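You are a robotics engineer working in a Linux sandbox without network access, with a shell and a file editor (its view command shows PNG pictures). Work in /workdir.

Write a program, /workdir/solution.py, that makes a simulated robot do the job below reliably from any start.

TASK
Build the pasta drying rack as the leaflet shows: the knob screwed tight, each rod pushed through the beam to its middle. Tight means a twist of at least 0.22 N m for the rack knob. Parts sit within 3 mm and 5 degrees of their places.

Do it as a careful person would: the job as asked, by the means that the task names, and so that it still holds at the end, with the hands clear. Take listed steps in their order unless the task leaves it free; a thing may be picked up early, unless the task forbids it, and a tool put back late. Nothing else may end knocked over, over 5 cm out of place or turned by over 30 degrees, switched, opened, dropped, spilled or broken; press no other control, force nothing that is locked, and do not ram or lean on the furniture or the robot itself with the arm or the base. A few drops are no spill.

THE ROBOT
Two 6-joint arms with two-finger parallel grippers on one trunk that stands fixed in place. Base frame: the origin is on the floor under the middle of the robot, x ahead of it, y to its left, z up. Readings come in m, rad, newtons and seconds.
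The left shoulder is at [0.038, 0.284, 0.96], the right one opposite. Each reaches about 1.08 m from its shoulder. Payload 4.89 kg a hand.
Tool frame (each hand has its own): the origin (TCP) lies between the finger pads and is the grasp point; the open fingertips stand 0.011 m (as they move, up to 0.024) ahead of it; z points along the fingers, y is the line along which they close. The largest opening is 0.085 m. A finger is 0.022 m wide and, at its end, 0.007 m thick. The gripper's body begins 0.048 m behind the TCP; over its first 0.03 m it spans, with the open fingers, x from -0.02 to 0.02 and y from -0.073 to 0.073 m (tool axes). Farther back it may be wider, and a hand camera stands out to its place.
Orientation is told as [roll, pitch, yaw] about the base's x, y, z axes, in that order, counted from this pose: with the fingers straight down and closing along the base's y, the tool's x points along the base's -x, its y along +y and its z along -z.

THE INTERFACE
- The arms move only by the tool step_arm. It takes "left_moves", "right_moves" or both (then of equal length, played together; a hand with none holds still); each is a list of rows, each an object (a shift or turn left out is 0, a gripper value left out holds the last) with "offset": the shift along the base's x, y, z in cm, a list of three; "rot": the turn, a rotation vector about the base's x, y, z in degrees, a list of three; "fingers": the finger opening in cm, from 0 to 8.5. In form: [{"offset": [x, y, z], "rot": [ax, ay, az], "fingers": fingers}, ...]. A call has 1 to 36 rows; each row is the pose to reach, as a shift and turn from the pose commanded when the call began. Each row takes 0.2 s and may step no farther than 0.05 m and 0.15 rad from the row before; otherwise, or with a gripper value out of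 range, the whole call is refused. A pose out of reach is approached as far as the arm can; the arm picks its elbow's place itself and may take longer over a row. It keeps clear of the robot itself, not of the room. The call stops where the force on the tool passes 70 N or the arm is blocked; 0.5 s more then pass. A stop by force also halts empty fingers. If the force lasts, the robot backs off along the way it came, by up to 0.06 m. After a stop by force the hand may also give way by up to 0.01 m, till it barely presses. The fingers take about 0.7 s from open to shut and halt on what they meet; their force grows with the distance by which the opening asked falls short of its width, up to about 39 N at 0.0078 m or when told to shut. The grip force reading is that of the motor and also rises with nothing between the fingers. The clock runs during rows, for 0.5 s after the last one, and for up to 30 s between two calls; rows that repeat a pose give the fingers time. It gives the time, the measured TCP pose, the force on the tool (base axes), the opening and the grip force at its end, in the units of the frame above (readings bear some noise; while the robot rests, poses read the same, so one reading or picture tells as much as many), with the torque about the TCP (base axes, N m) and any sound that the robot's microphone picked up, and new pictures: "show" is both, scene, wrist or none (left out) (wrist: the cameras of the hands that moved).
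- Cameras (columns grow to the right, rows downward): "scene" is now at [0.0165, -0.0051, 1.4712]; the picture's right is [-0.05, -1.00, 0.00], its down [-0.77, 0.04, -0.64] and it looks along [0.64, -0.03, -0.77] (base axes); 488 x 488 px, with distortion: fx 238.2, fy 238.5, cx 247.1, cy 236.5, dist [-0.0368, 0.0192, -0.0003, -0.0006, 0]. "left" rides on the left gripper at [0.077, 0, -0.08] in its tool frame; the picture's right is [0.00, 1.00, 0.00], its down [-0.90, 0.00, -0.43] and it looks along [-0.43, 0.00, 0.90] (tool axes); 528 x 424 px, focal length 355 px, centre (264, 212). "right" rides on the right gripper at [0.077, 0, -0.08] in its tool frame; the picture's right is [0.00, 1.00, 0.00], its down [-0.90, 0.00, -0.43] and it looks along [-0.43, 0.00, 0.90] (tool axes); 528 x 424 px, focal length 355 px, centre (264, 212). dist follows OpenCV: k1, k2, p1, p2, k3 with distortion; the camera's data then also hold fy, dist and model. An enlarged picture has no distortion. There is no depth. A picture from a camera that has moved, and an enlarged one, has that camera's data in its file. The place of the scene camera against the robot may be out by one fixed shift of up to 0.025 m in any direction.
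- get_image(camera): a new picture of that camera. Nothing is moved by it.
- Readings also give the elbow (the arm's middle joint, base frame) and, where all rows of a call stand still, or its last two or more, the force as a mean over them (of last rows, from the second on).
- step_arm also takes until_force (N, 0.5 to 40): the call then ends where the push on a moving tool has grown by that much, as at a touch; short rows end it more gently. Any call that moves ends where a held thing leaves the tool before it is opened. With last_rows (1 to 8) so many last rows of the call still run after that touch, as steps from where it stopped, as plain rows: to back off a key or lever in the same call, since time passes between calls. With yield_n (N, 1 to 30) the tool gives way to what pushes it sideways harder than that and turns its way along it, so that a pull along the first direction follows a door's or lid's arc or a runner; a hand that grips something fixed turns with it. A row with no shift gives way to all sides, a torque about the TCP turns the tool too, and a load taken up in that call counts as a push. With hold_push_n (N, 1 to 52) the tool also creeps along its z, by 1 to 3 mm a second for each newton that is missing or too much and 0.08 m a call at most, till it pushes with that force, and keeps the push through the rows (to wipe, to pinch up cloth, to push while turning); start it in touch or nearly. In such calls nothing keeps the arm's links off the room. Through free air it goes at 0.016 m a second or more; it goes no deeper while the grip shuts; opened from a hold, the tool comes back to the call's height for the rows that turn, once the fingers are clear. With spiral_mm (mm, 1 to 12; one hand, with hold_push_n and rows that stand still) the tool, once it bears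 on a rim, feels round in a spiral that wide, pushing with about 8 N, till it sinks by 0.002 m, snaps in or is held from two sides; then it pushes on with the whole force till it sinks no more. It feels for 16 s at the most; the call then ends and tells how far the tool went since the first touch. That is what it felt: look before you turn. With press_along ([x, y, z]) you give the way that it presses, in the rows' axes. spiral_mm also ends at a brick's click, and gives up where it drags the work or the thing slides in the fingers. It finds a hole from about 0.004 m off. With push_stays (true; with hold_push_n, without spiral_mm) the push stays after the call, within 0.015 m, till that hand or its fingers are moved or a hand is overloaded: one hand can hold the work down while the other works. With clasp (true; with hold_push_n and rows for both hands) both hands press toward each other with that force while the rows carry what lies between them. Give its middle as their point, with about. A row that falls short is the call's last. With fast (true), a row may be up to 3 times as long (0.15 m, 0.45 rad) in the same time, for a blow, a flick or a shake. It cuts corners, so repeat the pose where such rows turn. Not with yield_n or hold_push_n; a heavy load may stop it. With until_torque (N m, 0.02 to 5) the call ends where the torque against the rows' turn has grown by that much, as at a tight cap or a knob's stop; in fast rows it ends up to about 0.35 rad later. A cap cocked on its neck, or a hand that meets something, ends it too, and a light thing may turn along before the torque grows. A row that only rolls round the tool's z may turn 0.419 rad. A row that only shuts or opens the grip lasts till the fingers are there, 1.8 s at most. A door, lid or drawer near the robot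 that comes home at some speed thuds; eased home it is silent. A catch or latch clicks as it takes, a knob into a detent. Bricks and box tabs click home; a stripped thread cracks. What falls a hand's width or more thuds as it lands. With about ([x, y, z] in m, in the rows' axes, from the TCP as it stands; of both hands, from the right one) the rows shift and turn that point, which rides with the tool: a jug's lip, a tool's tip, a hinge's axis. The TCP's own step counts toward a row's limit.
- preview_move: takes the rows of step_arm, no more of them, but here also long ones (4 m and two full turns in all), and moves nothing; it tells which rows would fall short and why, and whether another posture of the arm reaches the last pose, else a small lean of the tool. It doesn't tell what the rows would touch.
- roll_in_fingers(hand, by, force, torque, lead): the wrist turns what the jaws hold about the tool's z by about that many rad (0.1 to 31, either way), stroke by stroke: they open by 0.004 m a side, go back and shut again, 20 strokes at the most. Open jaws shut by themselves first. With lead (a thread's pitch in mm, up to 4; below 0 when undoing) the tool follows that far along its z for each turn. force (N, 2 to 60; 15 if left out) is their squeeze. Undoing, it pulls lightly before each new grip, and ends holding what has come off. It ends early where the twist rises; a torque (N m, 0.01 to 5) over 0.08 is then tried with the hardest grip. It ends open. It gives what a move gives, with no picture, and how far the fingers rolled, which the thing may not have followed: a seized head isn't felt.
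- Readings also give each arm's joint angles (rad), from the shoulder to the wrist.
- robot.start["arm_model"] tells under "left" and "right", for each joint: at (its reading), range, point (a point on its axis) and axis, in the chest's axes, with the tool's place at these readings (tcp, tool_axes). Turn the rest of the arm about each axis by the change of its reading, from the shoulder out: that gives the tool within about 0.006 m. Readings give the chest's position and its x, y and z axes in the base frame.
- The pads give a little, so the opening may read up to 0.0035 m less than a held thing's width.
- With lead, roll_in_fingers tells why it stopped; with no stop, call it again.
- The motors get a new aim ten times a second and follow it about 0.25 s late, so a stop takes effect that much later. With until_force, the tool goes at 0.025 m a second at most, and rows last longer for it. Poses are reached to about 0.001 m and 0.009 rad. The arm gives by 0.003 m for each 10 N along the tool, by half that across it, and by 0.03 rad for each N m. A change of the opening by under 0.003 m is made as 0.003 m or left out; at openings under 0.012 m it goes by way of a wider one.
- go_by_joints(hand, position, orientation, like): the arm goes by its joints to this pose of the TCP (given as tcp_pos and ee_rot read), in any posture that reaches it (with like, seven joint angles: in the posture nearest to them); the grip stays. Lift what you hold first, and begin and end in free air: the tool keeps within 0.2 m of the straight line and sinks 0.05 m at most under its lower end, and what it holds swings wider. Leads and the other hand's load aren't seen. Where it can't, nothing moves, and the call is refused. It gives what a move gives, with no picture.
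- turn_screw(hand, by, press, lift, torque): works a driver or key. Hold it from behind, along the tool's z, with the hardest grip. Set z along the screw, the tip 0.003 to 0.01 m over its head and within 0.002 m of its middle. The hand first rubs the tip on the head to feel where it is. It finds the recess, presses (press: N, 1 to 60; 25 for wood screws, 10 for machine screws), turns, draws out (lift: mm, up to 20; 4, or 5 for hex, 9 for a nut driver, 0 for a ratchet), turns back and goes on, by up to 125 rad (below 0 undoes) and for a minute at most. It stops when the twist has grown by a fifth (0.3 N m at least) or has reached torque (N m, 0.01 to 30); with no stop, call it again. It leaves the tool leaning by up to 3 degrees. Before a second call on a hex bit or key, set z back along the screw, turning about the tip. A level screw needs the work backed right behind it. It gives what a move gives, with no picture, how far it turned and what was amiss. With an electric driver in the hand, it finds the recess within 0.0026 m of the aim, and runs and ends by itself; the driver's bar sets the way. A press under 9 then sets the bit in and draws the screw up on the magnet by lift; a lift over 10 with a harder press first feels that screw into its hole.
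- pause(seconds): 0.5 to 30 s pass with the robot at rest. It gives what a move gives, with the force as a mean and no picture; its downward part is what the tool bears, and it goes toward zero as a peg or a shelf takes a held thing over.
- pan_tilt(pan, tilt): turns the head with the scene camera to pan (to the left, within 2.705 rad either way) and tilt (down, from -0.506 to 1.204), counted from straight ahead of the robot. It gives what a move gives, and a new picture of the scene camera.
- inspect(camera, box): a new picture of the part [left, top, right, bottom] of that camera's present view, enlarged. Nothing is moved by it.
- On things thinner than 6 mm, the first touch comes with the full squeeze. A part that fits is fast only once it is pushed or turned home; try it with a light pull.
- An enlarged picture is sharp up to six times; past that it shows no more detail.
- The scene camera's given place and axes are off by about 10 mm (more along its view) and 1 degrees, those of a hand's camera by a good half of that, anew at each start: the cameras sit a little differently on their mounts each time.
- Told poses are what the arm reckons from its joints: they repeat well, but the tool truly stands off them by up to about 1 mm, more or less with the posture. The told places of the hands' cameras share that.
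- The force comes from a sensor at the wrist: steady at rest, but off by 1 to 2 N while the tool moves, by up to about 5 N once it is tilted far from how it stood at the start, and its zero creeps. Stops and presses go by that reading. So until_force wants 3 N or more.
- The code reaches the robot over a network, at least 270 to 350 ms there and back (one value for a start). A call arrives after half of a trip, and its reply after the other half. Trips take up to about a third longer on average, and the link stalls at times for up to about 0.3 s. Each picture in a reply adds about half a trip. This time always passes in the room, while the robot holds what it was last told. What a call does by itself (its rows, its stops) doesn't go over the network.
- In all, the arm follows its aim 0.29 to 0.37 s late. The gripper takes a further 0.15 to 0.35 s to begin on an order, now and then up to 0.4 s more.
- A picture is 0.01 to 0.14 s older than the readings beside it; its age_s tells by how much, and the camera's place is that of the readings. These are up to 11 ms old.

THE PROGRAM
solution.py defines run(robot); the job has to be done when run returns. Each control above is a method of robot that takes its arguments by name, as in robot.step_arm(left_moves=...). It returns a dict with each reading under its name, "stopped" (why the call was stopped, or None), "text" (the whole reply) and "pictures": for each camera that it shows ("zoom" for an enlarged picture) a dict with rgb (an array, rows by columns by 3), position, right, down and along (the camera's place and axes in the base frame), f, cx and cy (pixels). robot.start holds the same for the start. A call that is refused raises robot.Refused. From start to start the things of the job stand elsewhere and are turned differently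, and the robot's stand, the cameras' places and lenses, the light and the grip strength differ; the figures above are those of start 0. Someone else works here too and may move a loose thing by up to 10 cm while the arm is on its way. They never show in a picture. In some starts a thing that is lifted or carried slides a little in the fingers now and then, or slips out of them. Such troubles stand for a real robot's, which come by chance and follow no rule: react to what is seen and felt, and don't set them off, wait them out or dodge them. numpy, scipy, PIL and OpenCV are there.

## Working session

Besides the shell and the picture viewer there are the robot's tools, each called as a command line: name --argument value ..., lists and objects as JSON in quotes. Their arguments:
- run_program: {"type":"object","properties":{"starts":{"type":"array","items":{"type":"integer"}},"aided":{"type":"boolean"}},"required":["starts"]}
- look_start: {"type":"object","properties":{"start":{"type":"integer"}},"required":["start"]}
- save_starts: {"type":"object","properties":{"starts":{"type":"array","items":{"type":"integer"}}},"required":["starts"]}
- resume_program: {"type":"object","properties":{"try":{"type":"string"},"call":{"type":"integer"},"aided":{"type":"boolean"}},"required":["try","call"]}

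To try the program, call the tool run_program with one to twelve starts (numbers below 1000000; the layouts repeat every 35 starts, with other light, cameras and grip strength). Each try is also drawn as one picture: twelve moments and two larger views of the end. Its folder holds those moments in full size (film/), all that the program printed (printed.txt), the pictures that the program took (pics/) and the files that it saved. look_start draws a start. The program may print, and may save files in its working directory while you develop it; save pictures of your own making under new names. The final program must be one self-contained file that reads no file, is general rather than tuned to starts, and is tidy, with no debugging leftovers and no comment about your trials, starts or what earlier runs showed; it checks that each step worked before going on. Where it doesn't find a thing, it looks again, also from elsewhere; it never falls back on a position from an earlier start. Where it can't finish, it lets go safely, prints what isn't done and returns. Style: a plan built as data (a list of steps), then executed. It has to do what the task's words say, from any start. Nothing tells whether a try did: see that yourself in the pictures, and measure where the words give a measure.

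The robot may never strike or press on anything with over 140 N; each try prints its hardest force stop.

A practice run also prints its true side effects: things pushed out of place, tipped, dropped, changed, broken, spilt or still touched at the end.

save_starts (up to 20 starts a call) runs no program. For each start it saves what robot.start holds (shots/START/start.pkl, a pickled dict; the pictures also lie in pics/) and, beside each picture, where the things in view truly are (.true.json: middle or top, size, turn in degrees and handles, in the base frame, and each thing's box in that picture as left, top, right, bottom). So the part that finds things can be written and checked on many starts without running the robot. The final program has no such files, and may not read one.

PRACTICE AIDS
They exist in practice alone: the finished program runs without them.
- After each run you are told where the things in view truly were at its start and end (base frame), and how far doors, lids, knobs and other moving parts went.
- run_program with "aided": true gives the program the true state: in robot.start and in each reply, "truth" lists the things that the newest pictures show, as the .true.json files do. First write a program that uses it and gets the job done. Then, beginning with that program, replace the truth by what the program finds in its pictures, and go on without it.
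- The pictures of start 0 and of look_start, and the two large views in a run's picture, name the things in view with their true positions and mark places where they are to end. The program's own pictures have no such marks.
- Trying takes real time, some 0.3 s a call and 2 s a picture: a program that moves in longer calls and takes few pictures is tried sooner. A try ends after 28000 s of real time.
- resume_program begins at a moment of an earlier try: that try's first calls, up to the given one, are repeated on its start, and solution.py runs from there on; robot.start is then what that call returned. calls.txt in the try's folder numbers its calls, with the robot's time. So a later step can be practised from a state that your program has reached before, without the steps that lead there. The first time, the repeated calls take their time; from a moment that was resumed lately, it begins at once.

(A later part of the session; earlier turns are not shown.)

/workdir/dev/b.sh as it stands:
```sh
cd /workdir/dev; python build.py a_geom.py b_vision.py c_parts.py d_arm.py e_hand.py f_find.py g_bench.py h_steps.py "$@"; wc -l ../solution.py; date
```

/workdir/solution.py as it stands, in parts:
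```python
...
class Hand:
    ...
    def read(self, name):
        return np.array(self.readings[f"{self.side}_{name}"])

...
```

```bash
cd /workdir && cat dev/g_bench.py dev/x_log.py
```

```text
# ---------------------------------------------------------------- the rack, and how its parts are held

@dataclass(eq=False)
class Seat:
    """A part's place in the rack. The rack's frame lies on top of the post, x along the beam."""
    kind: Kind
    pose: np.ndarray
    side: str = "left"   # the hand that brings the part
    entry: float = 0.0   # how far over its place the part meets the socket or the stud
    hover: float = 0.0   # how far over that it is aimed
    rest: float = 0.0    # how far over its place it comes to rest
    drop: float = 0.002  # from how far over that it may be let go

    def blocks(self, rack, grow=0.0):
        return placed(rack @ self.pose, self.kind.blocks, grow)


STUD, DECK = STUD_TOP - POST_TOP, BEAM_TOP - NOTCH_DEPTH
BASE_SEAT = Seat(BASE, shift(z=-POST_TOP - SOCKET_FLOOR))
POST_SEAT = Seat(POST, shift(z=-POST_TOP) @ turn(Y, -90), entry=BOSS_TOP - SOCKET_FLOOR, hover=0.012)
BEAM_SEAT = Seat(BEAM, shift(z=-NOTCH_DEPTH), entry=STUD + NOTCH_DEPTH, hover=0.008)
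SPACER_SEAT = Seat(SPACER, shift(z=DECK) @ turn(Z, 30), entry=STUD - DECK, hover=0.015, drop=0.012)
KNOB_SEAT = Seat(KNOB, shift(z=DECK + SPACER_TOP) @ turn(Z, 30), entry=STUD - DECK - SPACER_TOP, hover=0.015, rest=0.006)
ROD_SEATS = [Seat(ROD, shift(x, 0, HOLE_HEIGHT - NOTCH_DEPTH) @ turn(Z, 90), "right") for x in HOLES]
SEATS = [BASE_SEAT, POST_SEAT, BEAM_SEAT, SPACER_SEAT, KNOB_SEAT, *ROD_SEATS]

HOVER, LIFT, SIDE_STEP = 0.08, 0.06, 0.05
SAG = 0.06   # room under a carried rod, in case that it droops
STAND_OFF = 0.042   # how near to the beam's middle the fingers come with a rod
TOP_VIEW = hand_pose((-0.04, 0, 0.14), 0, -20)   # of the left hand on the rack
ROD_VIEW = hand_pose((-0.089, 0, 0.126), 0, -25)   # of the right hand on a rod in its seat
STEADY_HOLD = hand_pose((0, 0, -0.1), 0, -80)   # of the left hand on the post, under the beam
ROD_WAY = [(-0.08, 0.11), (-0.16, 0.06), (-0.16, -0.009), (-0.143, -0.009)]   # along and over the hole's axis


def before(seat):
    return SEATS[:SEATS.index(seat)]


def rack_outline(seats):
    """The edges near the top of the post, with these parts in their seats."""
    def crown_outline(eye):
        out = []
        for seat in seats:
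            edges = moved(seat.kind.outline, seat.pose)(eye)
            others = [b for other in seats if other is not seat for b in other.blocks(np.eye(4), -0.0002)]
            out.append(edges[(edges[:, 2] > -0.03) & ~hidden(edges[:, :3], eye, others)])
        return np.vstack(out)
    return crown_outline


def stations(seat, rack, tool):
    """The poses that the tool, at this pose on the part, passes on its way into the seat and out again."""
    home = rack @ seat.pose @ tool
    if seat.kind is ROD:
        *way, home = [rack @ seat.pose @ shift(x, 0, z) @ tool for x, z in ROD_WAY + [(-STAND_OFF, 0)]]
    else:
        way = [shift(z=seat.entry + seat.hover) @ home @ shift(y=side * SIDE_STEP) for side in (1, -1)]
    return np.array(way + [home, home @ shift(z=-LIFT)])


Grasp = namedtuple("Grasp", "tool opening cost")


def grasps(kind, point, fingers, leans, yaws=(0,)):
    """Poses of the tool in a part's frame. fingers: how low their tips reach and their opening, from roomy to tight."""
    out = []
    for (rank, (floor, opening)), lean, yaw in product(enumerate(fingers), leans, yaws):
        tool = hand_pose(point, yaw, lean)
        balls = carried(tool, hand_balls(kind.width))
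        tool = tool @ shift(z=(np.min(balls[:, 2] - balls[:, 3]) - floor) / -tool[2, 2])
        out.append(Grasp(tool, opening, 2 * rank + abs(lean) / 25))
    return out


LEANS = (0, -15, -28, 15, 30, 45)
ROLLS = {ROD: range(-40, 41, 10), POST: (0, 25, -25), BEAM: (0, 18, -18, 28, -28)}
FINGERS = {BASE: [(0.0225, OPEN)], POST: [(-0.009, 0.045), (-0.003, 0.033)], BEAM: [(0.008, 0.045), (0.013, 0.034)],
           SPACER: [(0.001, 0.04), (0.001, 0.033)], KNOB: [(0.006, 0.05), (0.009, 0.042)],
           ROD: [(-0.0138, 0.028), (-0.009, 0.024), (-0.004, 0.02)]}
TO_CARRY = {BASE: grasps(BASE, 0.028 * Z, FINGERS[BASE], LEANS[:-1]),
            POST: grasps(POST, 0.12 * X, FINGERS[POST], LEANS, (0, 180)),
            BEAM: grasps(BEAM, 0.02 * Z, FINGERS[BEAM], LEANS),
            SPACER: grasps(SPACER, 0.004 * Z, FINGERS[SPACER], LEANS),
            KNOB: grasps(KNOB, 0.016 * Z, FINGERS[KNOB], LEANS),
            ROD: grasps(ROD, 0 * X, FINGERS[ROD][-1:], LEANS)}
TO_BUILD = {POST: grasps(POST, 0.08 * X, FINGERS[POST][:1], (45,)),
            BEAM: grasps(BEAM, 0.02 * Z, FINGERS[BEAM], (0, -10)),
            SPACER: grasps(SPACER, 0.004 * Z, FINGERS[SPACER], (0, -15)),
            KNOB: grasps(KNOB, 0.016 * Z, FINGERS[KNOB], (0,)),
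            ROD: grasps(ROD, 0 * X, FINGERS[ROD], (-32,))}


def spins(kind):
    """The turns under which a lying part can be taken, and what speaks against each.

    A long part that lies far off is taken with the hand leaning sideways; a square one then tips up as the fingers shut.
    """
    middle, half = kind.blocks[0]
    turns, costs = [], []
    for yaw, roll in product(np.arange(0, 360, kind.period or 15), ROLLS.get(kind, [0])):
        tipped = np.abs(turn(X, roll)[2, :3]) @ half - half[2] if kind is not ROD else 0
        turns.append(shift(z=tipped) @ turn(Z, yaw) @ middle @ turn(X, roll) @ inv(middle))
        costs.append(abs(roll) / (25 if kind is ROD else 5))
    return np.array(turns), np.array(costs)


# ---------------------------------------------------------------- the work place

PARKS = {"left": hand_pose((0.5, 0.55, 1.1)), "right": hand_pose((0.5, -0.55, 1.1))}
FIRST_GUESS_OF_TOP = 0.74
FAR = 1.02   # nothing is put down beyond this, where the leaflet and other things stand


class Bench:
    """The two hands, and what is known of the table and the things on it."""

    def __init__(self, robot):
        readings = dict(robot.start)
        self.hands = {side: Hand(robot, readings, side) for side in PARKS}
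        self.top, self.edges, self.back = FIRST_GUESS_OF_TOP, None, FAR + 0.04
        self.loose, self.built, self.rack = [], [], None

    def lying(self, kind):
        return [thing for thing in self.loose if thing.kind is kind]

    def place(self, seat):
        return self.rack @ seat.pose

    def furniture(self):
        return [block((0.5, -1.2, 0.6), (1.5, 1.2, self.top - 0.003)), block((self.back, -1.2, 0.6), (1.5, 1.2, 1.3)),
                block((0.6, 0.7, 0.6), (1.5, 1.2, 1.0)), block((0.6, -0.8, 0.6), (1.5, -1.2, 1.0))]

    def blocks(self, without=None, grow=0.0):
        """The blocks of all loose and built parts but this one."""
        return ([b for thing in self.loose if thing is not without for b in thing.blocks(grow)]
                + [b for seat in self.built if seat is not without for b in seat.blocks(self.rack, grow)])

    def surroundings(self, thing):
        """What a hand has to keep clear of at a loose thing."""
        return self.furniture() + self.blocks(thing)

    def steadying_arm(self, rack):
        left = self.hands["left"]
        return left.blocks(left.arm.solve([rack @ STEADY_HOLD])[0][0])

    def surroundings_at(self, seat, thing, berth=0.015):
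        """The same by the time that this seat's turn has come."""
        gone = {other.kind for other in before(seat) if other not in self.built} - {ROD}
        others = [b for other in self.loose if other is not thing and other.kind not in gone for b in other.blocks()]
        rack = [b for other in before(seat) for b in other.blocks(self.rack, berth * (other is not BASE_SEAT))]
        return self.furniture() + others + rack + (self.steadying_arm(self.rack) if seat.kind is ROD else [])

    def clutter(self):
        """Blocks that cover all places where a part may be, for as long as these aren't known."""
        return [block((0.5, -1.2, 0.6), (1.5, 1.2, self.top + 0.05))] + (BEAM_SEAT.blocks(self.rack) if self.built else [])

    def go(self, side, tool, opening=None, avoid=()):
        """Brings a hand to a pose, with the other one out of the way."""
        (other,) = PARKS.keys() - {side}
        if not self.hands[other].steadying:
            self.park(other)
        self.travel(side, tool, opening, avoid)
        return self.hands[side]

    def travel(self, side, tool, opening=None, avoid=()):
        hand, (other,) = self.hands[side], [hand for hand in self.hands.values() if hand.side != side]
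        if hand.steadying:
            hand.let_go(0.06)
        table = block((0.5, -1.2, 0.6), (1.5, 1.2, self.top))
        hand.travel(tool, [table, *self.furniture(), *self.blocks(), *other.blocks(other.angles), *avoid], opening)

    def park(self, side):
        if gap(self.hands[side].tool, PARKS[side])[0] > 0.02:
            self.travel(side, PARKS[side], OPEN)

    def inside(self, points):
        """How far each set of points keeps within the table's edges."""
        return -np.max(points[..., :2] @ self.edges[:, :2].T + self.edges[:, 2], (-1, -2))

    def take_stock(self, views):
        """Finds the base and all loose things in the views. Returns the names of those that are missing."""
        first = self.edges is None
        self.edges = table_edges(views, self.top)
        upper = [Thing(seat.kind, self.place(seat)) for seat in self.built[1:]]
        self.loose, missing = [], []
        for kind in (BASE, REST, BEAM, POST, ROD, KNOB, SPACER):
            wanted = 1 if kind in (BASE, REST) else sum(seat.kind is kind for seat in SEATS if seat not in self.built)
            found = find(kind, views, self.top, self.edges, upper + self.loose, wanted) if wanted else []
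            if kind is BASE and found:
                self.top = found[0].pose[2, 3] = found[0].pose[2, 3] if first else self.top
            for thing in found:
                self.back = max(self.back, corners(thing.blocks())[:, 0].max() + 0.03)
            self.loose += found
            missing += [kind.name] * (len(found) < wanted and kind is not REST)
        if self.built:
            for base in self.lying(BASE):
                self.loose.remove(base)
                distance, angle = gap(self.rack_on(base.pose), self.rack)
                if distance > 0.006 or angle > 3:
                    self.rack = self.rack_on(base.pose)
        return missing

    def rack_on(self, base):
        """The rack's frame over a base at this pose, turned as nearly as can be like the present one."""
        return min(base @ spins(BASE)[0] @ inv(BASE_SEAT.pose), key=lambda rack: gap(rack, self.rack)[1])


# ---------------------------------------------------------------- planning

Pick = namedtuple("Pick", "cost side thing spin grasp goal")


def efforts(hand, places, grasp, blocks):
    """For each of a part's poses: how awkward it is to take the part or to leave it there."""
    tools = places @ grasp.tool
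    out = hand.effort(tools, grasp.opening, blocks)
    for further, opening in ((tools @ shift(z=-HOVER), OPEN), (shift(z=LIFT) @ tools, grasp.opening)):
        good = np.isfinite(out)
        if good.any():
            out[good] = np.maximum(out[good], hand.effort(further[good], opening, blocks))
    return out


def plan_take(bench, side, thing, grasp, blocks):
    turns, costs = spins(thing.kind)
    costs = costs + grasp.cost + efforts(bench.hands[side], thing.pose @ turns, grasp, blocks)
    for tool in bench.hands[side].in_vain:
        costs += 5 * (norm((thing.pose @ turns @ grasp.tool - tool) * (0.02, 0.02, 0.02, 1), axis=(1, 2)) < 0.005)
    return Pick(costs.min(), side, thing, turns[costs.argmin()], grasp, None)


def cheapest(picks):
    return min((pick for pick in picks if np.isfinite(pick.cost)), key=lambda pick: pick.cost, default=None)


def serves(bench, seat, rack, tool, opening):
    """Does the seat's hand, at this pose on its part, get it into a rack that stands there?"""
    blocks = bench.furniture() + [b for other in before(seat) for b in other.blocks(rack, -0.003)]
    return np.isfinite(bench.hands[seat.side].effort(stations(seat, rack, tool), opening, blocks, 0)).all()


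def grasps_into(bench, seat, rack):
    return [grasp for grasp in TO_BUILD[seat.kind] if serves(bench, seat, rack, grasp.tool, grasp.opening)]


def workable(bench, rack):
    """Do the hands reach all that there is to do on a rack that stands there?"""
    holds = rack @ np.array([TOP_VIEW, STEADY_HOLD @ shift(z=-HOVER), STEADY_HOLD])
    return (np.isfinite(bench.hands["left"].effort(holds, OPEN, bench.furniture())).all()
            and all(grasps_into(bench, seat, rack) for seat in SEATS[1:]))


def plan_fetch(bench, seat):
    """The best way to take a part for this seat from where it lies, or None."""
    usable = grasps_into(bench, seat, bench.rack)
    return cheapest(plan_take(bench, seat.side, thing, grasp, bench.surroundings_at(seat, thing))
                    for thing in bench.lying(seat.kind) for grasp in usable)


def free_spots(bench, kind, without, near):
    """Poses at which such a thing lies clear of all else and of the rack's site, and what speaks against each."""
    middle = kind.blocks[0].frame[0, 3] * X
    grid = lattice((0.21, 0.03), (0.6, 0.03), None, None, None, (180, 15 if kind.period else 30))
    spots = shift(0.8, 0, bench.top + kind.level) @ grid @ pose(-middle)
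    ends = carried(spots, fill(kind.blocks, 1.0))
    inside = np.where(ends[..., 0].max(1) < FAR, bench.inside(ends), 0)
    spots, inside = spots[inside > 0.025], inside[inside > 0.025]
    site = BASE_SEAT.blocks(bench.rack) if kind is not BASE else []
    apart = clearance(carried(spots, fill(kind.blocks, 0.03)), bench.blocks(without) + site)
    away = norm((spots @ pose(middle))[:, :2, 3] - near[:2], axis=1)
    costs = 40 * np.maximum(0.06 - apart, 0) + 30 * np.maximum(0.06 - inside, 0) + 5 * away
    return spots[apart > 0.03], costs[apart > 0.03]


def plan_put(hand, grasp, goals, costs, blocks):
    """The cost of the best of these goals for a thing that is held so, and that goal."""
    order = np.argsort(costs)[:np.count_nonzero(np.isfinite(costs))]
    if not len(order):
        return np.inf, None
    order = np.unique(order[(np.linspace(0, 1, 300) ** 2 * (len(order) - 1)).round().astype(int)])
    costs = costs[order] + efforts(hand, goals[order], grasp, blocks)
    return costs.min(), goals[order][costs.argmin()] if np.isfinite(costs.min()) else None


def plan_carry(bench, thing, goals, costs):
    """The best way to bring a thing to one of the goals, or None."""
    blocks = bench.surroundings(thing) + [b for seat in bench.built[1:] for b in seat.blocks(bench.rack, 0.015)]
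    takes = [plan_take(bench, side, thing, grasp, blocks) for side in bench.hands for grasp in TO_CARRY[thing.kind]]
    best = None
    for take in sorted(takes, key=lambda pick: pick.cost):
        if np.isfinite(take.cost) and (best is None or take.cost + costs.min() < best.cost):
            cost, goal = plan_put(bench.hands[take.side], take.grasp, goals, costs, blocks)
            best = cheapest([take._replace(cost=take.cost + cost, goal=goal), *filter(None, [best])])
    return best


def plan_handy(bench, thing):
    """A way to lay a part where its hand can take it for the rack; failing that, toward the middle of the table."""
    seat = next(seat for seat in SEATS if seat.kind is thing.kind and seat not in bench.built)
    spots, costs = free_spots(bench, thing.kind, thing, thing.blocks()[0].frame[:3, 3])
    for grasp in grasps_into(bench, seat, bench.rack)[:1] if len(spots) else []:
        handy = costs + efforts(bench.hands[seat.side], spots, grasp, bench.surroundings_at(seat, thing, 0.05))
        pick = plan_carry(bench, thing, spots, handy)
        if pick:
            return pick
    spots, costs = free_spots(bench, thing.kind, thing, bench.rack[:3, 3])
    costs[norm((spots - thing.pose)[:, :3, 3], axis=1) < 0.05] = np.inf
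    return plan_carry(bench, thing, spots, costs) if len(spots) else None


def plan_rehouse(bench, thing):
    """A way to make a part handy or, where the fingers don't get at it, to move one of its neighbours."""
    neighbours = [other for other in bench.loose if other is not thing and other.kind not in (BASE, REST)
                  and clearance(fill(other.blocks()), thing.blocks()) < 0.03]
    return next(filter(None, (plan_handy(bench, part) for part in [thing] + neighbours)), None)


# ---- dev harness
import pickle, time, os
np.set_printoptions(precision=4, suppress=True, linewidth=200)
DEV = dict(calls=0, pics=0, truth={}, rods=[], bench=None)
def log(*a):
    with open('log.txt', 'a') as f: _print(f"[{DEV['calls']}]", *a, file=f)
def P6(T):
    return 'mm %s deg %s' % (np.round(T[:3, 3] * 1000, 1), np.round(np.degrees(rotvec(T)), 1))
_print = print
def print(*a):
    _print(f"[{DEV['calls']}]", *a); log('PRINT', *a)
_call = Hand.call
def call(self, control, **kw):
    r = _call(self, control, **kw)
    DEV['calls'] += 1
    if control not in ('get_image', 'inspect'):
        opts = ' '.join(f"{k[:11]}={len(v) if 'moves' in k else v}" for k, v in kw.items())
        extra = [l for l in r['text'].split('\n') if not l.startswith(('left_', 'right_', 'clock', 'chest', 'head', 'truth', 'left joints', 'right joints', 'stopped'))]
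        log('   ', control, opts, 't', r.get('clock'), 'at', self.read('tcp_pos'), 'F', self.read('mean force') if control == 'pause' else self.read('wrist_force'), 'M', self.read('torque'), 'o', self.read('opening'), self.read('grip_force'), (r['stopped'] or '')[:110], *extra)
    for t in r.get('truth') or []:
        now = (np.array(t['centre']), t['yaw'], t['tilt'])
        olds = DEV['truth'].setdefault(t['name'], [])
        if not any(norm(o[0] - now[0]) < 0.0015 and abs(wrap(o[1] - now[1])) < 3 and abs(o[2] - now[2]) < 2 for o in olds):
            log('TRUE', t['name'], t['centre'], t['yaw'], t['tilt'])
            DEV['truth'][t['name']] = (olds if t['name'] == 'drying rod' else []) + [now]
    DEV['last'] = r.get('truth')
    return r
Hand.call = call
def draw(view, outline, frame, img, col, scale):
    for p in visible_outline(view, outline, frame)[1]:
        cv2.circle(img, tuple(int(k) for k in np.round(((p + 0.5) * scale - 0.5) * 8)), 6, col, -1, cv2.LINE_AA, 3)
_track = track
def track(outline, views, guess, freedom, reach, moves, carriers=None):
    import sys
    f = _track(outline, views, guess, freedom, reach, moves, carriers)
    v = views[-1]; c = carriers[-1] if carriers else np.eye(4)
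    img = cv2.resize(v.rgb.clip(0, 255).astype(np.uint8), None, fx=1.5, fy=1.5, interpolation=cv2.INTER_CUBIC)
    draw(v, outline, c @ guess, img, (0, 255, 255), 1.5); draw(v, outline, c @ f.pose, img, (255, 0, 255), 1.5)
    DEV['pics'] += 1
    who = sys._getframe(1)
    if who.f_code.co_name in ('sought', '<genexpr>', '<listcomp>'): return f
    what = outline.__name__[:-8]
    name = f"f{DEV['calls']:03d}_{DEV['pics']:03d}_{who.f_code.co_name}_{what[:6].strip()}"
    cv2.imwrite(name + '.jpg', img[..., ::-1])
    log('  fit', name, 'S %.2f W %.2f' % (f.support, f.weakest), f.count, 'moved', P6(inv(guess) @ f.pose), '' if carriers else 'at %s %.1f' % (np.round(f.pose[:3, 3], 4), heading(f.pose[:, 0])))
    return f
_find_grip = find_grip
def find_grip(kind, grip, views):
    f = _find_grip(kind, grip, views); v = views[-1]
    img = cv2.resize(v.rgb.clip(0, 255).astype(np.uint8), None, fx=1.5, fy=1.5, interpolation=cv2.INTER_CUBIC)
    draw(v, kind.outline, v.tool @ grip, img, (0, 255, 255), 1.5); draw(v, kind.outline, v.tool @ f.pose @ grip, img, (255, 0, 255), 1.5)
    DEV['pics'] += 1
    name = f"f{DEV['calls']:03d}_{DEV['pics']:03d}_regard_{kind.name[:6].strip()}"
    cv2.imwrite(name + '.jpg', img[..., ::-1])
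    log('  fit', name, 'S %.2f W %.2f' % (f.support, f.weakest), f.count, 'moved', P6(inv(PINCH) @ f.pose @ PINCH))
    return f
_look = Hand.look
def look(self, points=None):
    v = _look(self, points)
    b = DEV['bench']
    pickle.dump(dict(png=cv2.imencode('.png', v.rgb.astype(np.uint8))[1], f=v.f, cx=v.centre[0] + 0.5, cy=v.centre[1] + 0.5, camera=v.camera, tool=v.tool, opening=self.opening,
                     side=self.side, grip=self.grip, held=self.held and self.held.name, truth=DEV['last'], rack=b.rack, top=b.top, built=[SEATS.index(s) for s in b.built],
                     loose=[(t.kind.name, t.pose) for t in b.loose]), open(f"v{DEV['calls']:03d}.pkl", 'wb'))
    return v
Hand.look = look
_find_mount = find_mount
def find_mount(shots):
    m, s = _find_mount(shots); log('mount S %.2f' % s, P6(inv(NOMINAL_MOUNT) @ m)); return m, s
_attempt = attempt
def attempt(robot, bench, step):
    DEV['bench'] = bench
    if DEV.get('skip'):
        DEV['skip'] -= 1
        return True
    log('STEP', step.title, 't', bench.hands['left'].readings['clock'])
    KN = lambda k: k and k.name
    pickle.dump(dict(step=step.title, top=bench.top, edges=bench.edges, back=bench.back, rack=bench.rack, built=[SEATS.index(s) for s in bench.built],
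                     loose=[(t.kind.name, t.pose) for t in bench.loose], readings={k: v for k, v in bench.hands['left'].readings.items() if k not in ('pictures', 'truth')},
                     hands={s: dict(lens=h.lens and {k: (v.shape if k == 'rgb' else v) for k, v in h.lens.items()}, mount=h.mount, offset=h.offset, aim=h.aim, held=KN(h.held),
                                    grip=h.grip, home=h.home, way_out=h.way_out, steadying=h.steadying) for s, h in bench.hands.items()}), open(f"ck{DEV['calls']:03d}.pkl", 'wb'))
    return _attempt(robot, bench, step)
_stock = Bench.take_stock
def take_stock(self, views):
    m = _stock(self, views)
    log('stock', 'top %.4f' % self.top, 'missing', m, *['%s %s %d;' % (t.kind.name, np.round(t.pose[:3, 3], 3), heading(t.pose[:, 0])) for t in self.loose]); return m
Bench.take_stock = take_stock
_take = take
def take(bench, pick):
    log('take', pick.thing.kind.name, pick.side, 'cost %.1f' % pick.cost, 'opening', pick.grasp.opening, 'spin', P6(pick.spin), 'goal', pick.goal is not None and P6(pick.goal))
    return _take(bench, pick)
_let_go = Hand.let_go
def let_go(self, opening):
    b = DEV['bench']
    if self.held and b.built and b.built[-1].kind is self.held: log('let go', self.held.name, P6(inv(b.place(b.built[-1])) @ self.tool @ self.grip))
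    return _let_go(self, opening)
Hand.let_go = let_go
_Bench = Bench
def restore(robot):
    import zlib, base64
    st = pickle.loads(zlib.decompress(base64.b64decode(STATE)))
    K = {k.name: k for k in (BASE, REST, BEAM, POST, ROD, KNOB, SPACER)}
    class R: start = {**st['readings'], **robot.start}
    b = _Bench(R)
    b.top, b.edges, b.back, b.rack = (st[k] for k in ('top', 'edges', 'back', 'rack'))
    b.built, b.loose = [SEATS[k] for k in st['built']], [Thing(K[n], p) for n, p in st['loose']]
    for s, h in b.hands.items():
        h.__dict__.update(st['hands'][s], robot=robot)
        h.held = K.get(h.held)
        if h.lens: h.lens['rgb'] = np.zeros(h.lens['rgb'], np.uint8)
    DEV['bench'] = b
    return b, [s.title for s in PLAN].index(st['step'])
_run = run
def run(robot):
    global Bench
    if 'STATE' in globals():
        b, k = restore(robot)
        if 'experiment' in globals() and experiment(robot, b) is False: return
        Bench = lambda robot: b
        DEV['skip'] = k
    _run(robot)
_rod_offset = rod_offset
def rod_offset(views, place):
    o = _rod_offset(views, place); log('rod offset', o and round(o * 1000, 1)); return o
```

```bash
cd /workdir && export OMP_NUM_THREADS=1 OPENBLAS_NUM_THREADS=1 && sh dev/b.sh x_log.py && grep -c STATE solution.py && python -c "import ast;ast.parse(open('/workdir/solution.py').read())"
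```

```text
1989 ../solution.py
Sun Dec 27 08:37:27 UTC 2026
2
```

run_program --starts '[45,46,47,48,49,50,51,52,53,54,39,40]' --aided true

```text
start 45: the program ran to its end; ended at 1057 s after 397 calls; force stops 0; side effects: none; picture: runs/024_start45/film.png
truly, at the start (base frame, m): pasta rack base middle [0.886, -0.005, 0.758], turned 52.0 degrees; rack post middle [0.896, 0.16, 0.752], turned -89.0 degrees; rack beam middle [0.827, 0.272, 0.755], turned -24.0 degrees; spacer ring middle [1.067, 0.251, 0.744], turned 64.0 degrees; drying rod middle [0.746, -0.291, 0.757], turned -1.0 degrees; drying rod middle [0.786, -0.292, 0.757], turned -1.0 degrees; drying rod middle [0.826, -0.293, 0.757], turned -1.0 degrees; drying rod middle [0.866, -0.294, 0.757], turned -1.0 degrees; drying rod middle [0.906, -0.295, 0.757], turned -1.0 degrees; drying rod middle [0.946, -0.296, 0.757], turned -1.0 degrees; rack knob middle [0.807, 0.423, 0.753], turned 122.0 degrees; rod rest middle [0.847, -0.293, 0.748], turned -91.0 degrees
truly, at the end (base frame, m): pasta rack base middle [0.822, 0.152, 0.758], turned 45.0 degrees; rack post middle [0.822, 0.152, 0.884], turned -136.0 degrees; rack beam middle [0.822, 0.152, 0.99], turned -47.0 degrees; spacer ring middle [0.822, 0.151, 1.009], turned 62.0 degrees; drying rod middle [0.905, 0.065, 0.991], turned -47.0 degrees; drying rod middle [0.768, 0.211, 0.991], turned -47.0 degrees; drying rod middle [0.878, 0.094, 0.991], turned -47.0 degrees; drying rod middle [0.796, 0.182, 0.991], turned -47.0 degrees; drying rod middle [0.849, 0.123, 0.991], turned -47.0 degrees; drying rod middle [0.741, 0.24, 0.991], turned -47.0 degrees; rack knob middle [0.822, 0.152, 1.027], turned 71.0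 degrees
[397] The rack is built.

start 46: the program ran to its end; ended at 1023 s after 378 calls; force stops 0; side effects: none; picture: runs/024_start46/film.png
truly, at the start (base frame, m): pasta rack base middle [0.789, -0.003, 0.758], turned 63.0 degrees; rack post middle [0.841, 0.158, 0.752], turned -90.0 degrees; rack beam middle [0.844, 0.229, 0.755], turned 172.0 degrees; spacer ring middle [1.005, 0.045, 0.744], turned -158.0 degrees; drying rod middle [0.792, -0.296, 0.757], turned -6.0 degrees; drying rod middle [0.832, -0.3, 0.757], turned -6.0 degrees; drying rod middle [0.872, -0.304, 0.757], turned -6.0 degrees; drying rod middle [0.911, -0.308, 0.757], turned -6.0 degrees; drying rod middle [0.951, -0.312, 0.757], turned -6.0 degrees; drying rod middle [0.991, -0.316, 0.757], turned -6.0 degrees; rack knob middle [0.775, 0.348, 0.753], turned -53.0 degrees; rod rest middle [0.892, -0.306, 0.748], turned -96.0 degrees
truly, at the end (base frame, m): pasta rack base middle [0.762, 0.064, 0.758], turned 45.0 degrees; rack post middle [0.762, 0.064, 0.884], turned -136.0 degrees; rack beam middle [0.762, 0.065, 0.99], turned 134.0 degrees; spacer ring middle [0.761, 0.065, 1.009], turned -178.0 degrees; drying rod middle [0.845, -0.021, 0.991], turned -46.0 degrees; drying rod middle [0.707, 0.123, 0.991], turned -46.0 degrees; drying rod middle [0.818, 0.007, 0.991], turned -46.0 degrees; drying rod middle [0.789, 0.036, 0.991], turned -46.0 degrees; drying rod middle [0.735, 0.095, 0.991], turned -46.0 degrees; drying rod middle [0.679, 0.152, 0.991], turned -46.0 degrees; rack knob middle [0.762, 0.064, 1.027], turned -97.0 degrees
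[75] stand the post in the socket: the post slipped out of the fingers
[378] The rack is built.

start 47: the program ran to its end; ended at 456 s after 152 calls; force stops 0; side effects: none; picture: runs/024_start47/film.png
truly, at the start (base frame, m): pasta rack base middle [0.906, -0.021, 0.758], turned -1.0 degrees; rack post middle [0.889, 0.132, 0.752], turned -91.0 degrees; rack beam middle [0.652, 0.047, 0.755], turned -92.0 degrees; spacer ring middle [0.921, 0.333, 0.744], turned 100.0 degrees; drying rod middle [0.733, -0.397, 0.757], turned 16.0 degrees; drying rod middle [0.772, -0.386, 0.757], turned 16.0 degrees; drying rod middle [0.81, -0.374, 0.757], turned 16.0 degrees; drying rod middle [0.848, -0.363, 0.757], turned 16.0 degrees; drying rod middle [0.887, -0.352, 0.757], turned 16.0 degrees; drying rod middle [0.925, -0.341, 0.757], turned 16.0 degrees; rack knob middle [0.668, 0.264, 0.753], turned 4.0 degrees; rod rest middle [0.83, -0.369, 0.748], turned -74.0 degrees
truly, at the end (base frame, m): pasta rack base middle [0.906, -0.021, 0.758], turned -1.0 degrees; rack post middle [0.889, 0.132, 0.752], turned -91.0 degrees; rack beam middle [0.703, 0.096, 0.753], turned -71.0 degrees; spacer ring middle [0.921, 0.333, 0.744], turned 100.0 degrees; drying rod middle [0.733, -0.397, 0.757], turned 16.0 degrees; drying rod middle [0.772, -0.386, 0.757], turned 16.0 degrees; drying rod middle [0.81, -0.374, 0.757], turned 16.0 degrees; drying rod middle [0.848, -0.363, 0.757], turned 16.0 degrees; drying rod middle [0.887, -0.352, 0.757], turned 16.0 degrees; drying rod middle [0.925, -0.341, 0.757], turned 16.0 degrees; rack knob middle [0.668, 0.264, 0.753], turned 4.0 degrees
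[41] clear the site: the beam slipped out of the fingers
[51] clear the site: the beam isn't where it lay
[61] clear the site: the beam isn't where it lay
[71] clear the site: the beam isn't where it lay
[81] clear the site: the beam isn't where it lay
[91] clear the site: the beam isn't where it lay
[101] clear the site: the beam isn't where it lay
[111] clear the site: the beam isn't where it lay
[121] clear the site: the beam isn't where it lay
[131] clear the site: the beam isn't where it lay
[141] clear the site: the beam isn't where it lay
[151] clear the site: the beam isn't where it lay
[152] Not done: stand the post in the socket; lay the beam on the post; put the spacer ring on the stud; screw the knob on; tighten the knob; push the first inner rod to its middle; push the second inner rod to its middle; push the first middle rod to its middle; push the second middle rod to its middle; push the first outer rod to its middle; push the second outer rod to its middle; check all rods; take the hands away

start 48: the program ran to its end; ended at 1061 s after 396 calls; force stops 0; side effects: none; picture: runs/024_start48/film.png
truly, at the start (base frame, m): pasta rack base middle [0.893, -0.079, 0.758], turned -99.0 degrees; rack post middle [0.84, 0.091, 0.752], turned -101.0 degrees; rack beam middle [0.93, 0.377, 0.755], turned 84.0 degrees; spacer ring middle [0.842, 0.223, 0.744], turned -17.0 degrees; drying rod middle [0.702, -0.382, 0.757], turned 11.0 degrees; drying rod middle [0.741, -0.374, 0.757], turned 11.0 degrees; drying rod middle [0.78, -0.367, 0.757], turned 11.0 degrees; drying rod middle [0.82, -0.359, 0.757], turned 11.0 degrees; drying rod middle [0.859, -0.352, 0.757], turned 11.0 degrees; drying rod middle [0.898, -0.344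, 0.757], turned 11.0 degrees; rack knob middle [0.687, 0.183, 0.753], turned -97.0 degrees; rod rest middle [0.8, -0.363, 0.748], turned -79.0 degrees
truly, at the end (base frame, m): pasta rack base middle [0.774, 0.065, 0.758], turned -45.0 degrees; rack post middle [0.774, 0.065, 0.884], turned -135.0 degrees; rack beam middle [0.774, 0.065, 0.99], turned -46.0 degrees; spacer ring middle [0.774, 0.065, 1.009], turned -33.0 degrees; drying rod middle [0.859, -0.019, 0.991], turned 134.0 degrees; drying rod middle [0.803, 0.038, 0.991], turned 134.0 degrees; drying rod middle [0.746, 0.094, 0.991], turned 134.0 degrees; drying rod middle [0.83, 0.008, 0.991], turned 134.0 degrees; drying rod middle [0.719, 0.123, 0.991], turned 134.0 degrees; drying rod middle [0.691, 0.151, 0.991], turned -45.0 degrees; rack knob middle [0.774, 0.065, 1.027], turned -118.0 degrees
[396] The rack is built.

start 49: the program ran to its end; ended at 1142 s after 436 calls; force stops 0; side effects: none; picture: runs/024_start49/film.png
truly, at the start (base frame, m): pasta rack base middle [0.9, -0.003, 0.758], turned 55.0 degrees; rack post middle [0.877, 0.187, 0.752], turned -78.0 degrees; rack beam middle [0.785, 0.43, 0.755], turned 26.0 degrees; spacer ring middle [0.666, 0.256, 0.744], turned 93.0 degrees; drying rod middle [0.688, -0.316, 0.757], turned -5.0 degrees; drying rod middle [0.728, -0.319, 0.757], turned -5.0 degrees; drying rod middle [0.768, -0.323, 0.757], turned -5.0 degrees; drying rod middle [0.808, -0.326, 0.757], turned -5.0 degrees; drying rod middle [0.848, -0.329, 0.757], turned -5.0 degrees; drying rod middle [0.887, -0.332, 0.757], turned -5.0 degrees; rack knob middle [0.71, -0.018, 0.753], turned 101.0 degrees; rod rest middle [0.788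, -0.324, 0.748], turned -95.0 degrees
truly, at the end (base frame, m): pasta rack base middle [0.762, 0.061, 0.758], turned 45.0 degrees; rack post middle [0.762, 0.061, 0.884], turned -136.0 degrees; rack beam middle [0.762, 0.061, 0.99], turned -47.0 degrees; spacer ring middle [0.762, 0.061, 1.009], turned 74.0 degrees; drying rod middle [0.68, 0.149, 0.991], turned -46.0 degrees; drying rod middle [0.708, 0.119, 0.991], turned -47.0 degrees; drying rod middle [0.818, 0.003, 0.991], turned -47.0 degrees; drying rod middle [0.735, 0.09, 0.991], turned -47.0 degrees; drying rod middle [0.79, 0.032, 0.991], turned -46.0 degrees; drying rod middle [0.846, -0.025, 0.991], turned -46.0 degrees; rack knob middle [0.762, 0.061, 1.027], turned 90.0 degrees
[225] push the first inner rod to its middle: the beam isn't where it was
[436] The rack is built.

start 50: the program ran to its end; ended at 1202 s after 455 calls; force stops 0; side effects: none; picture: runs/024_start50/film.png
truly, at the start (base frame, m): pasta rack base middle [0.867, -0.024, 0.758], turned 85.0 degrees; rack post middle [0.844, 0.123, 0.752], turned -89.0 degrees; rack beam middle [0.878, 0.22, 0.755], turned -13.0 degrees; spacer ring middle [0.676, 0.212, 0.744], turned 4.0 degrees; drying rod middle [0.724, -0.381, 0.757], turned 15.0 degrees; drying rod middle [0.763, -0.37, 0.757], turned 15.0 degrees; drying rod middle [0.801, -0.36, 0.757], turned 15.0 degrees; drying rod middle [0.84, -0.349, 0.757], turned 15.0 degrees; drying rod middle [0.878, -0.338, 0.757], turned 15.0 degrees; drying rod middle [0.917, -0.328, 0.757], turned 15.0 degrees; rack knob middle [0.823, 0.354, 0.753], turned 49.0 degrees; rod rest middle [0.821, -0.354, 0.748], turned -75.0 degrees
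truly, at the end (base frame, m): pasta rack base middle [0.758, 0.061, 0.758], turned 135.0 degrees; rack post middle [0.758, 0.061, 0.884], turned -136.0 degrees; rack beam middle [0.759, 0.061, 0.99], turned -47.0 degrees; spacer ring middle [0.758, 0.061, 1.009], turned 3.0 degrees; drying rod middle [0.842, -0.025, 0.991], turned 133.0 degrees; drying rod middle [0.786, 0.032, 0.991], turned 133.0 degrees; drying rod middle [0.731, 0.09, 0.991], turned 133.0 degrees; drying rod middle [0.814, 0.004, 0.991], turned 134.0 degrees; drying rod middle [0.705, 0.12, 0.991], turned 133.0 degrees; drying rod middle [0.677, 0.149, 0.991], turned 134.0 degrees; rack knob middle [0.758, 0.061, 1.027], turned 17.0 degrees
[70] stand the post in the socket: the post slipped out of the fingers
[134] stand the post in the socket: the post doesn't go home
[455] The rack is built.

start 51: the program ran to its end; ended at 1106 s after 401 calls; force stops 0; side effects: none; picture: runs/024_start51/film.png
truly, at the start (base frame, m): pasta rack base middle [0.856, 0.065, 0.758], turned -3.0 degrees; rack post middle [0.905, 0.222, 0.752], turned -90.0 degrees; rack beam middle [0.85, 0.294, 0.755], turned -7.0 degrees; spacer ring middle [1.036, 0.398, 0.744], turned -57.0 degrees; drying rod middle [0.816, -0.291, 0.757], turned 28.0 degrees; drying rod middle [0.852, -0.272, 0.757], turned 28.0 degrees; drying rod middle [0.887, -0.254, 0.757], turned 28.0 degrees; drying rod middle [0.922, -0.235, 0.757], turned 28.0 degrees; drying rod middle [0.958, -0.216, 0.757], turned 28.0 degrees; drying rod middle [0.993, -0.197, 0.757], turned 28.0 degrees; rack knob middle [0.714, 0.097, 0.753], turned -27.0 degrees
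truly, at the end (base frame, m): pasta rack base middle [0.822, 0.152, 0.758], turned -45.0 degrees; rack post middle [0.822, 0.152, 0.884], turned -136.0 degrees; rack beam middle [0.822, 0.151, 0.99], turned -46.0 degrees; spacer ring middle [0.822, 0.151, 1.009], turned -75.0 degrees; drying rod middle [0.907, 0.066, 0.991], turned 134.0 degrees; drying rod middle [0.849, 0.122, 0.991], turned 134.0 degrees; drying rod middle [0.795, 0.181, 0.991], turned 134.0 degrees; drying rod middle [0.878, 0.095, 0.991], turned 134.0 degrees; drying rod middle [0.767, 0.209, 0.991], turned 134.0 degrees; drying rod middle [0.739, 0.239, 0.991], turned -46.0 degrees; rack knob middle [0.822, 0.152, 1.027], turned -62.0 degrees
[401] The rack is built.

start 52: the program ran to its end; ended at 981 s after 371 calls; force stops 0; side effects: none; picture: runs/024_start52/film.png
truly, at the start (base frame, m): pasta rack base middle [0.91, 0.051, 0.758], turned -114.0 degrees; rack post middle [0.846, 0.208, 0.752], turned -91.0 degrees; rack beam middle [0.682, 0.004, 0.755], turned -94.0 degrees; spacer ring middle [0.787, 0.406, 0.744], turned -13.0 degrees; drying rod middle [0.715, -0.274, 0.757], turned 11.0 degrees; drying rod middle [0.754, -0.266, 0.757], turned 11.0 degrees; drying rod middle [0.793, -0.259, 0.757], turned 11.0 degrees; drying rod middle [0.833, -0.251, 0.757], turned 11.0 degrees; drying rod middle [0.872, -0.244, 0.757], turned 11.0 degrees; drying rod middle [0.911, -0.237, 0.757], turned 11.0 degrees; rack knob middle [0.872, 0.341, 0.753], turned 95.0 degrees
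truly, at the end (base frame, m): pasta rack base middle [0.761, 0.062, 0.758], turned -135.0 degrees; rack post middle [0.761, 0.062, 0.884], turned -136.0 degrees; rack beam middle [0.761, 0.061, 0.99], turned -46.0 degrees; spacer ring middle [0.761, 0.061, 1.009], turned -48.0 degrees; drying rod middle [0.845, -0.025, 0.991], turned -46.0 degrees; drying rod middle [0.706, 0.118, 0.991], turned -46.0 degrees; drying rod middle [0.789, 0.032, 0.991], turned 134.0 degrees; drying rod middle [0.817, 0.004, 0.991], turned -46.0 degrees; drying rod middle [0.733, 0.09, 0.991], turned -46.0 degrees; drying rod middle [0.678, 0.147, 0.991], turned -46.0 degrees; rack knob middle [0.761, 0.062, 1.027], turned 58.0 degrees
[371] The rack is built.

start 53: the program ran to its end; ended at 1167 s after 445 calls; force stops 0; side effects: none; picture: runs/024_start53/film.png
truly, at the start (base frame, m): pasta rack base middle [0.913, -0.153, 0.758], turned 158.0 degrees; rack post middle [0.875, 0.001, 0.752], turned -89.0 degrees; rack beam middle [0.94, 0.096, 0.755], turned 0.0 degrees; spacer ring middle [0.766, 0.052, 0.744], turned 162.0 degrees; drying rod middle [0.754, -0.483, 0.757], turned 22.0 degrees; drying rod middle [0.791, -0.468, 0.757], turned 22.0 degrees; drying rod middle [0.828, -0.452, 0.757], turned 22.0 degrees; drying rod middle [0.865, -0.437, 0.757], turned 22.0 degrees; drying rod middle [0.902, -0.422, 0.757], turned 22.0 degrees; drying rod middle [0.939, -0.407, 0.757], turned 22.0 degrees; rack knob middle [0.895, 0.268, 0.753], turned 72.0 degrees; rod rest middle [0.847, -0.445, 0.748], turned -68.0 degrees
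truly, at the end (base frame, m): pasta rack base middle [0.804, 0.105, 0.758], turned -145.0 degrees; rack post middle [0.804, 0.105, 0.884], turned -146.0 degrees; rack beam middle [0.805, 0.105, 0.99], turned -56.0 degrees; spacer ring middle [0.805, 0.105, 1.009], turned 137.0 degrees; drying rod middle [0.873, 0.006, 0.991], turned 124.0 degrees; drying rod middle [0.827, 0.073, 0.991], turned 124.0 degrees; drying rod middle [0.783, 0.139, 0.991], turned 124.0 degrees; drying rod middle [0.851, 0.04, 0.991], turned 124.0 degrees; drying rod middle [0.76, 0.172, 0.991], turned 124.0 degrees; drying rod middle [0.738, 0.205, 0.991], turned 124.0 degrees; rack knob middle [0.804, 0.105, 1.027], turned 80.0 degrees
[51] clear the site: the fingers met something on their way to the post
[112] lay the parts ready: the fingers missed the knob
[445] The rack is built.

start 54: the program ran to its end; ended at 1307 s after 465 calls; force stops 0; side effects: none; picture: runs/024_start54/film.png
truly, at the start (base frame, m): pasta rack base middle [0.827, -0.057, 0.758], turned -3.0 degrees; rack post middle [0.822, 0.08, 0.752], turned -93.0 degrees; rack beam middle [0.823, 0.158, 0.755], turned 1.0 degrees; spacer ring middle [0.834, 0.204, 0.744], turned -71.0 degrees; drying rod middle [0.683, -0.367, 0.757], turned -2.0 degrees; drying rod middle [0.723, -0.368, 0.757], turned -2.0 degrees; drying rod middle [0.762, -0.37, 0.757], turned -2.0 degrees; drying rod middle [0.802, -0.371, 0.757], turned -2.0 degrees; drying rod middle [0.842, -0.372, 0.757], turned -2.0 degrees; drying rod middle [0.882, -0.374, 0.757], turned -2.0 degrees; rack knob middle [0.801, 0.295, 0.753], turned 48.0 degrees; rod rest middle [0.783, -0.37, 0.748], turned -92.0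 degrees
truly, at the end (base frame, m): pasta rack base middle [0.762, 0.062, 0.758], turned 46.0 degrees; rack post middle [0.762, 0.062, 0.884], turned -134.0 degrees; rack beam middle [0.762, 0.062, 0.99], turned -45.0 degrees; spacer ring middle [0.762, 0.062, 1.009], turned -26.0 degrees; drying rod middle [0.847, -0.022, 0.991], turned 135.0 degrees; drying rod middle [0.819, 0.005, 0.991], turned 135.0 degrees; drying rod middle [0.735, 0.091, 0.992], turned 136.0 degrees; drying rod middle [0.891, -0.109, 0.745], turned -108.0 degrees; drying rod middle [0.79, 0.032, 0.991], turned 135.0 degrees; drying rod middle [0.706, 0.119, 0.992], turned 135.0 degrees; rack knob middle [0.763, 0.062, 1.027], turned 23.0 degrees
[69] set the base on the site: the base slipped out of the fingers
[99] lay the beam on the post: the fingers missed the beam
[242] push the second inner rod to its middle: the rod slipped out of the fingers
[396] push the second outer rod to its middle: neither hand can move the rod
[408] push the second outer rod to its middle: neither hand can move the rod
[416] push the second outer rod to its middle: neither hand can move the rod
[424] push the second outer rod to its middle: neither hand can move the rod
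[432] push the second outer rod to its middle: neither hand can move the rod
[440] push the second outer rod to its middle: neither hand can move the rod
[448] push the second outer rod to its middle: neither hand can move the rod
[456] push the second outer rod to its middle: neither hand can move the rod
[464] push the second outer rod to its middle: neither hand can move the rod
[465] Not done: push the second outer rod to its middle; check all rods; take the hands away

start 39: the program ran to its end; ended at 1199 s after 457 calls; force stops 0; side effects: none; picture: runs/024_start39/film.png
truly, at the start (base frame, m): pasta rack base middle [0.8, -0.142, 0.758], turned -105.0 degrees; rack post middle [0.815, 0.015, 0.752], turned -95.0 degrees; rack beam middle [0.817, 0.106, 0.755], turned -165.0 degrees; spacer ring middle [0.775, 0.209, 0.744], turned 155.0 degrees; drying rod middle [0.698, -0.456, 0.757], turned 16.0 degrees; drying rod middle [0.736, -0.444, 0.757], turned 16.0 degrees; drying rod middle [0.775, -0.433, 0.757], turned 16.0 degrees; drying rod middle [0.813, -0.422, 0.757], turned 16.0 degrees; drying rod middle [0.852, -0.41, 0.757], turned 16.0 degrees; drying rod middle [0.89, -0.399, 0.757], turned 16.0 degrees; rack knob middle [0.911, 0.232, 0.753], turned 29.0 degrees; rod rest middle [0.795, -0.427, 0.748], turned -74.0 degrees
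truly, at the end (base frame, m): pasta rack base middle [0.762, 0.062, 0.758], turned -44.0 degrees; rack post middle [0.762, 0.062, 0.884], turned -135.0 degrees; rack beam middle [0.762, 0.062, 0.99], turned 135.0 degrees; spacer ring middle [0.762, 0.062, 1.009], turned 105.0 degrees; drying rod middle [0.848, -0.022, 0.991], turned 135.0 degrees; drying rod middle [0.791, 0.035, 0.991], turned 135.0 degrees; drying rod middle [0.735, 0.091, 0.991], turned 135.0 degrees; drying rod middle [0.819, 0.006, 0.991], turned 135.0 degrees; drying rod middle [0.706, 0.119, 0.991], turned 135.0 degrees; drying rod middle [0.678, 0.147, 0.991], turned 135.0 degrees; rack knob middle [0.762, 0.062, 1.027], turned 3.0 degrees
[63] clear the site: the spacer ring slipped out of the fingers
[242] push the first inner rod to its middle: the beam isn't where it was
[457] The rack is built.

start 40: the program ran to its end; ended at 1040 s after 381 calls; force stops 0; side effects: none; picture: runs/024_start40/film.png
truly, at the start (base frame, m): pasta rack base middle [0.9, -0.06, 0.758], turned -95.0 degrees; rack post middle [0.858, 0.1, 0.752], turned -90.0 degrees; rack beam middle [0.904, 0.292, 0.755], turned -97.0 degrees; spacer ring middle [0.666, 0.243, 0.744], turned 52.0 degrees; drying rod middle [0.73, -0.355, 0.757], turned -7.0 degrees; drying rod middle [0.77, -0.36, 0.757], turned -7.0 degrees; drying rod middle [0.81, -0.364, 0.757], turned -7.0 degrees; drying rod middle [0.849, -0.369, 0.757], turned -7.0 degrees; drying rod middle [0.889, -0.374, 0.757], turned -7.0 degrees; drying rod middle [0.929, -0.378, 0.757], turned -7.0 degrees; rack knob middle [0.723, -0.019, 0.753], turned 35.0 degrees; rod rest middle [0.83, -0.367, 0.748], turned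 -97.0 degrees
truly, at the end (base frame, m): pasta rack base middle [0.76, 0.06, 0.758], turned -45.0 degrees; rack post middle [0.76, 0.06, 0.884], turned -136.0 degrees; rack beam middle [0.76, 0.06, 0.99], turned 133.0 degrees; spacer ring middle [0.761, 0.06, 1.009], turned 37.0 degrees; drying rod middle [0.678, 0.147, 0.991], turned -46.0 degrees; drying rod middle [0.706, 0.119, 0.991], turned -46.0 degrees; drying rod middle [0.815, 0.001, 0.991], turned -46.0 degrees; drying rod middle [0.733, 0.089, 0.991], turned -47.0 degrees; drying rod middle [0.788, 0.032, 0.991], turned -46.0 degrees; drying rod middle [0.843, -0.027, 0.991], turned -46.0 degrees; rack knob middle [0.76, 0.06, 1.027], turned 20.0 degrees
[381] The rack is built.
```

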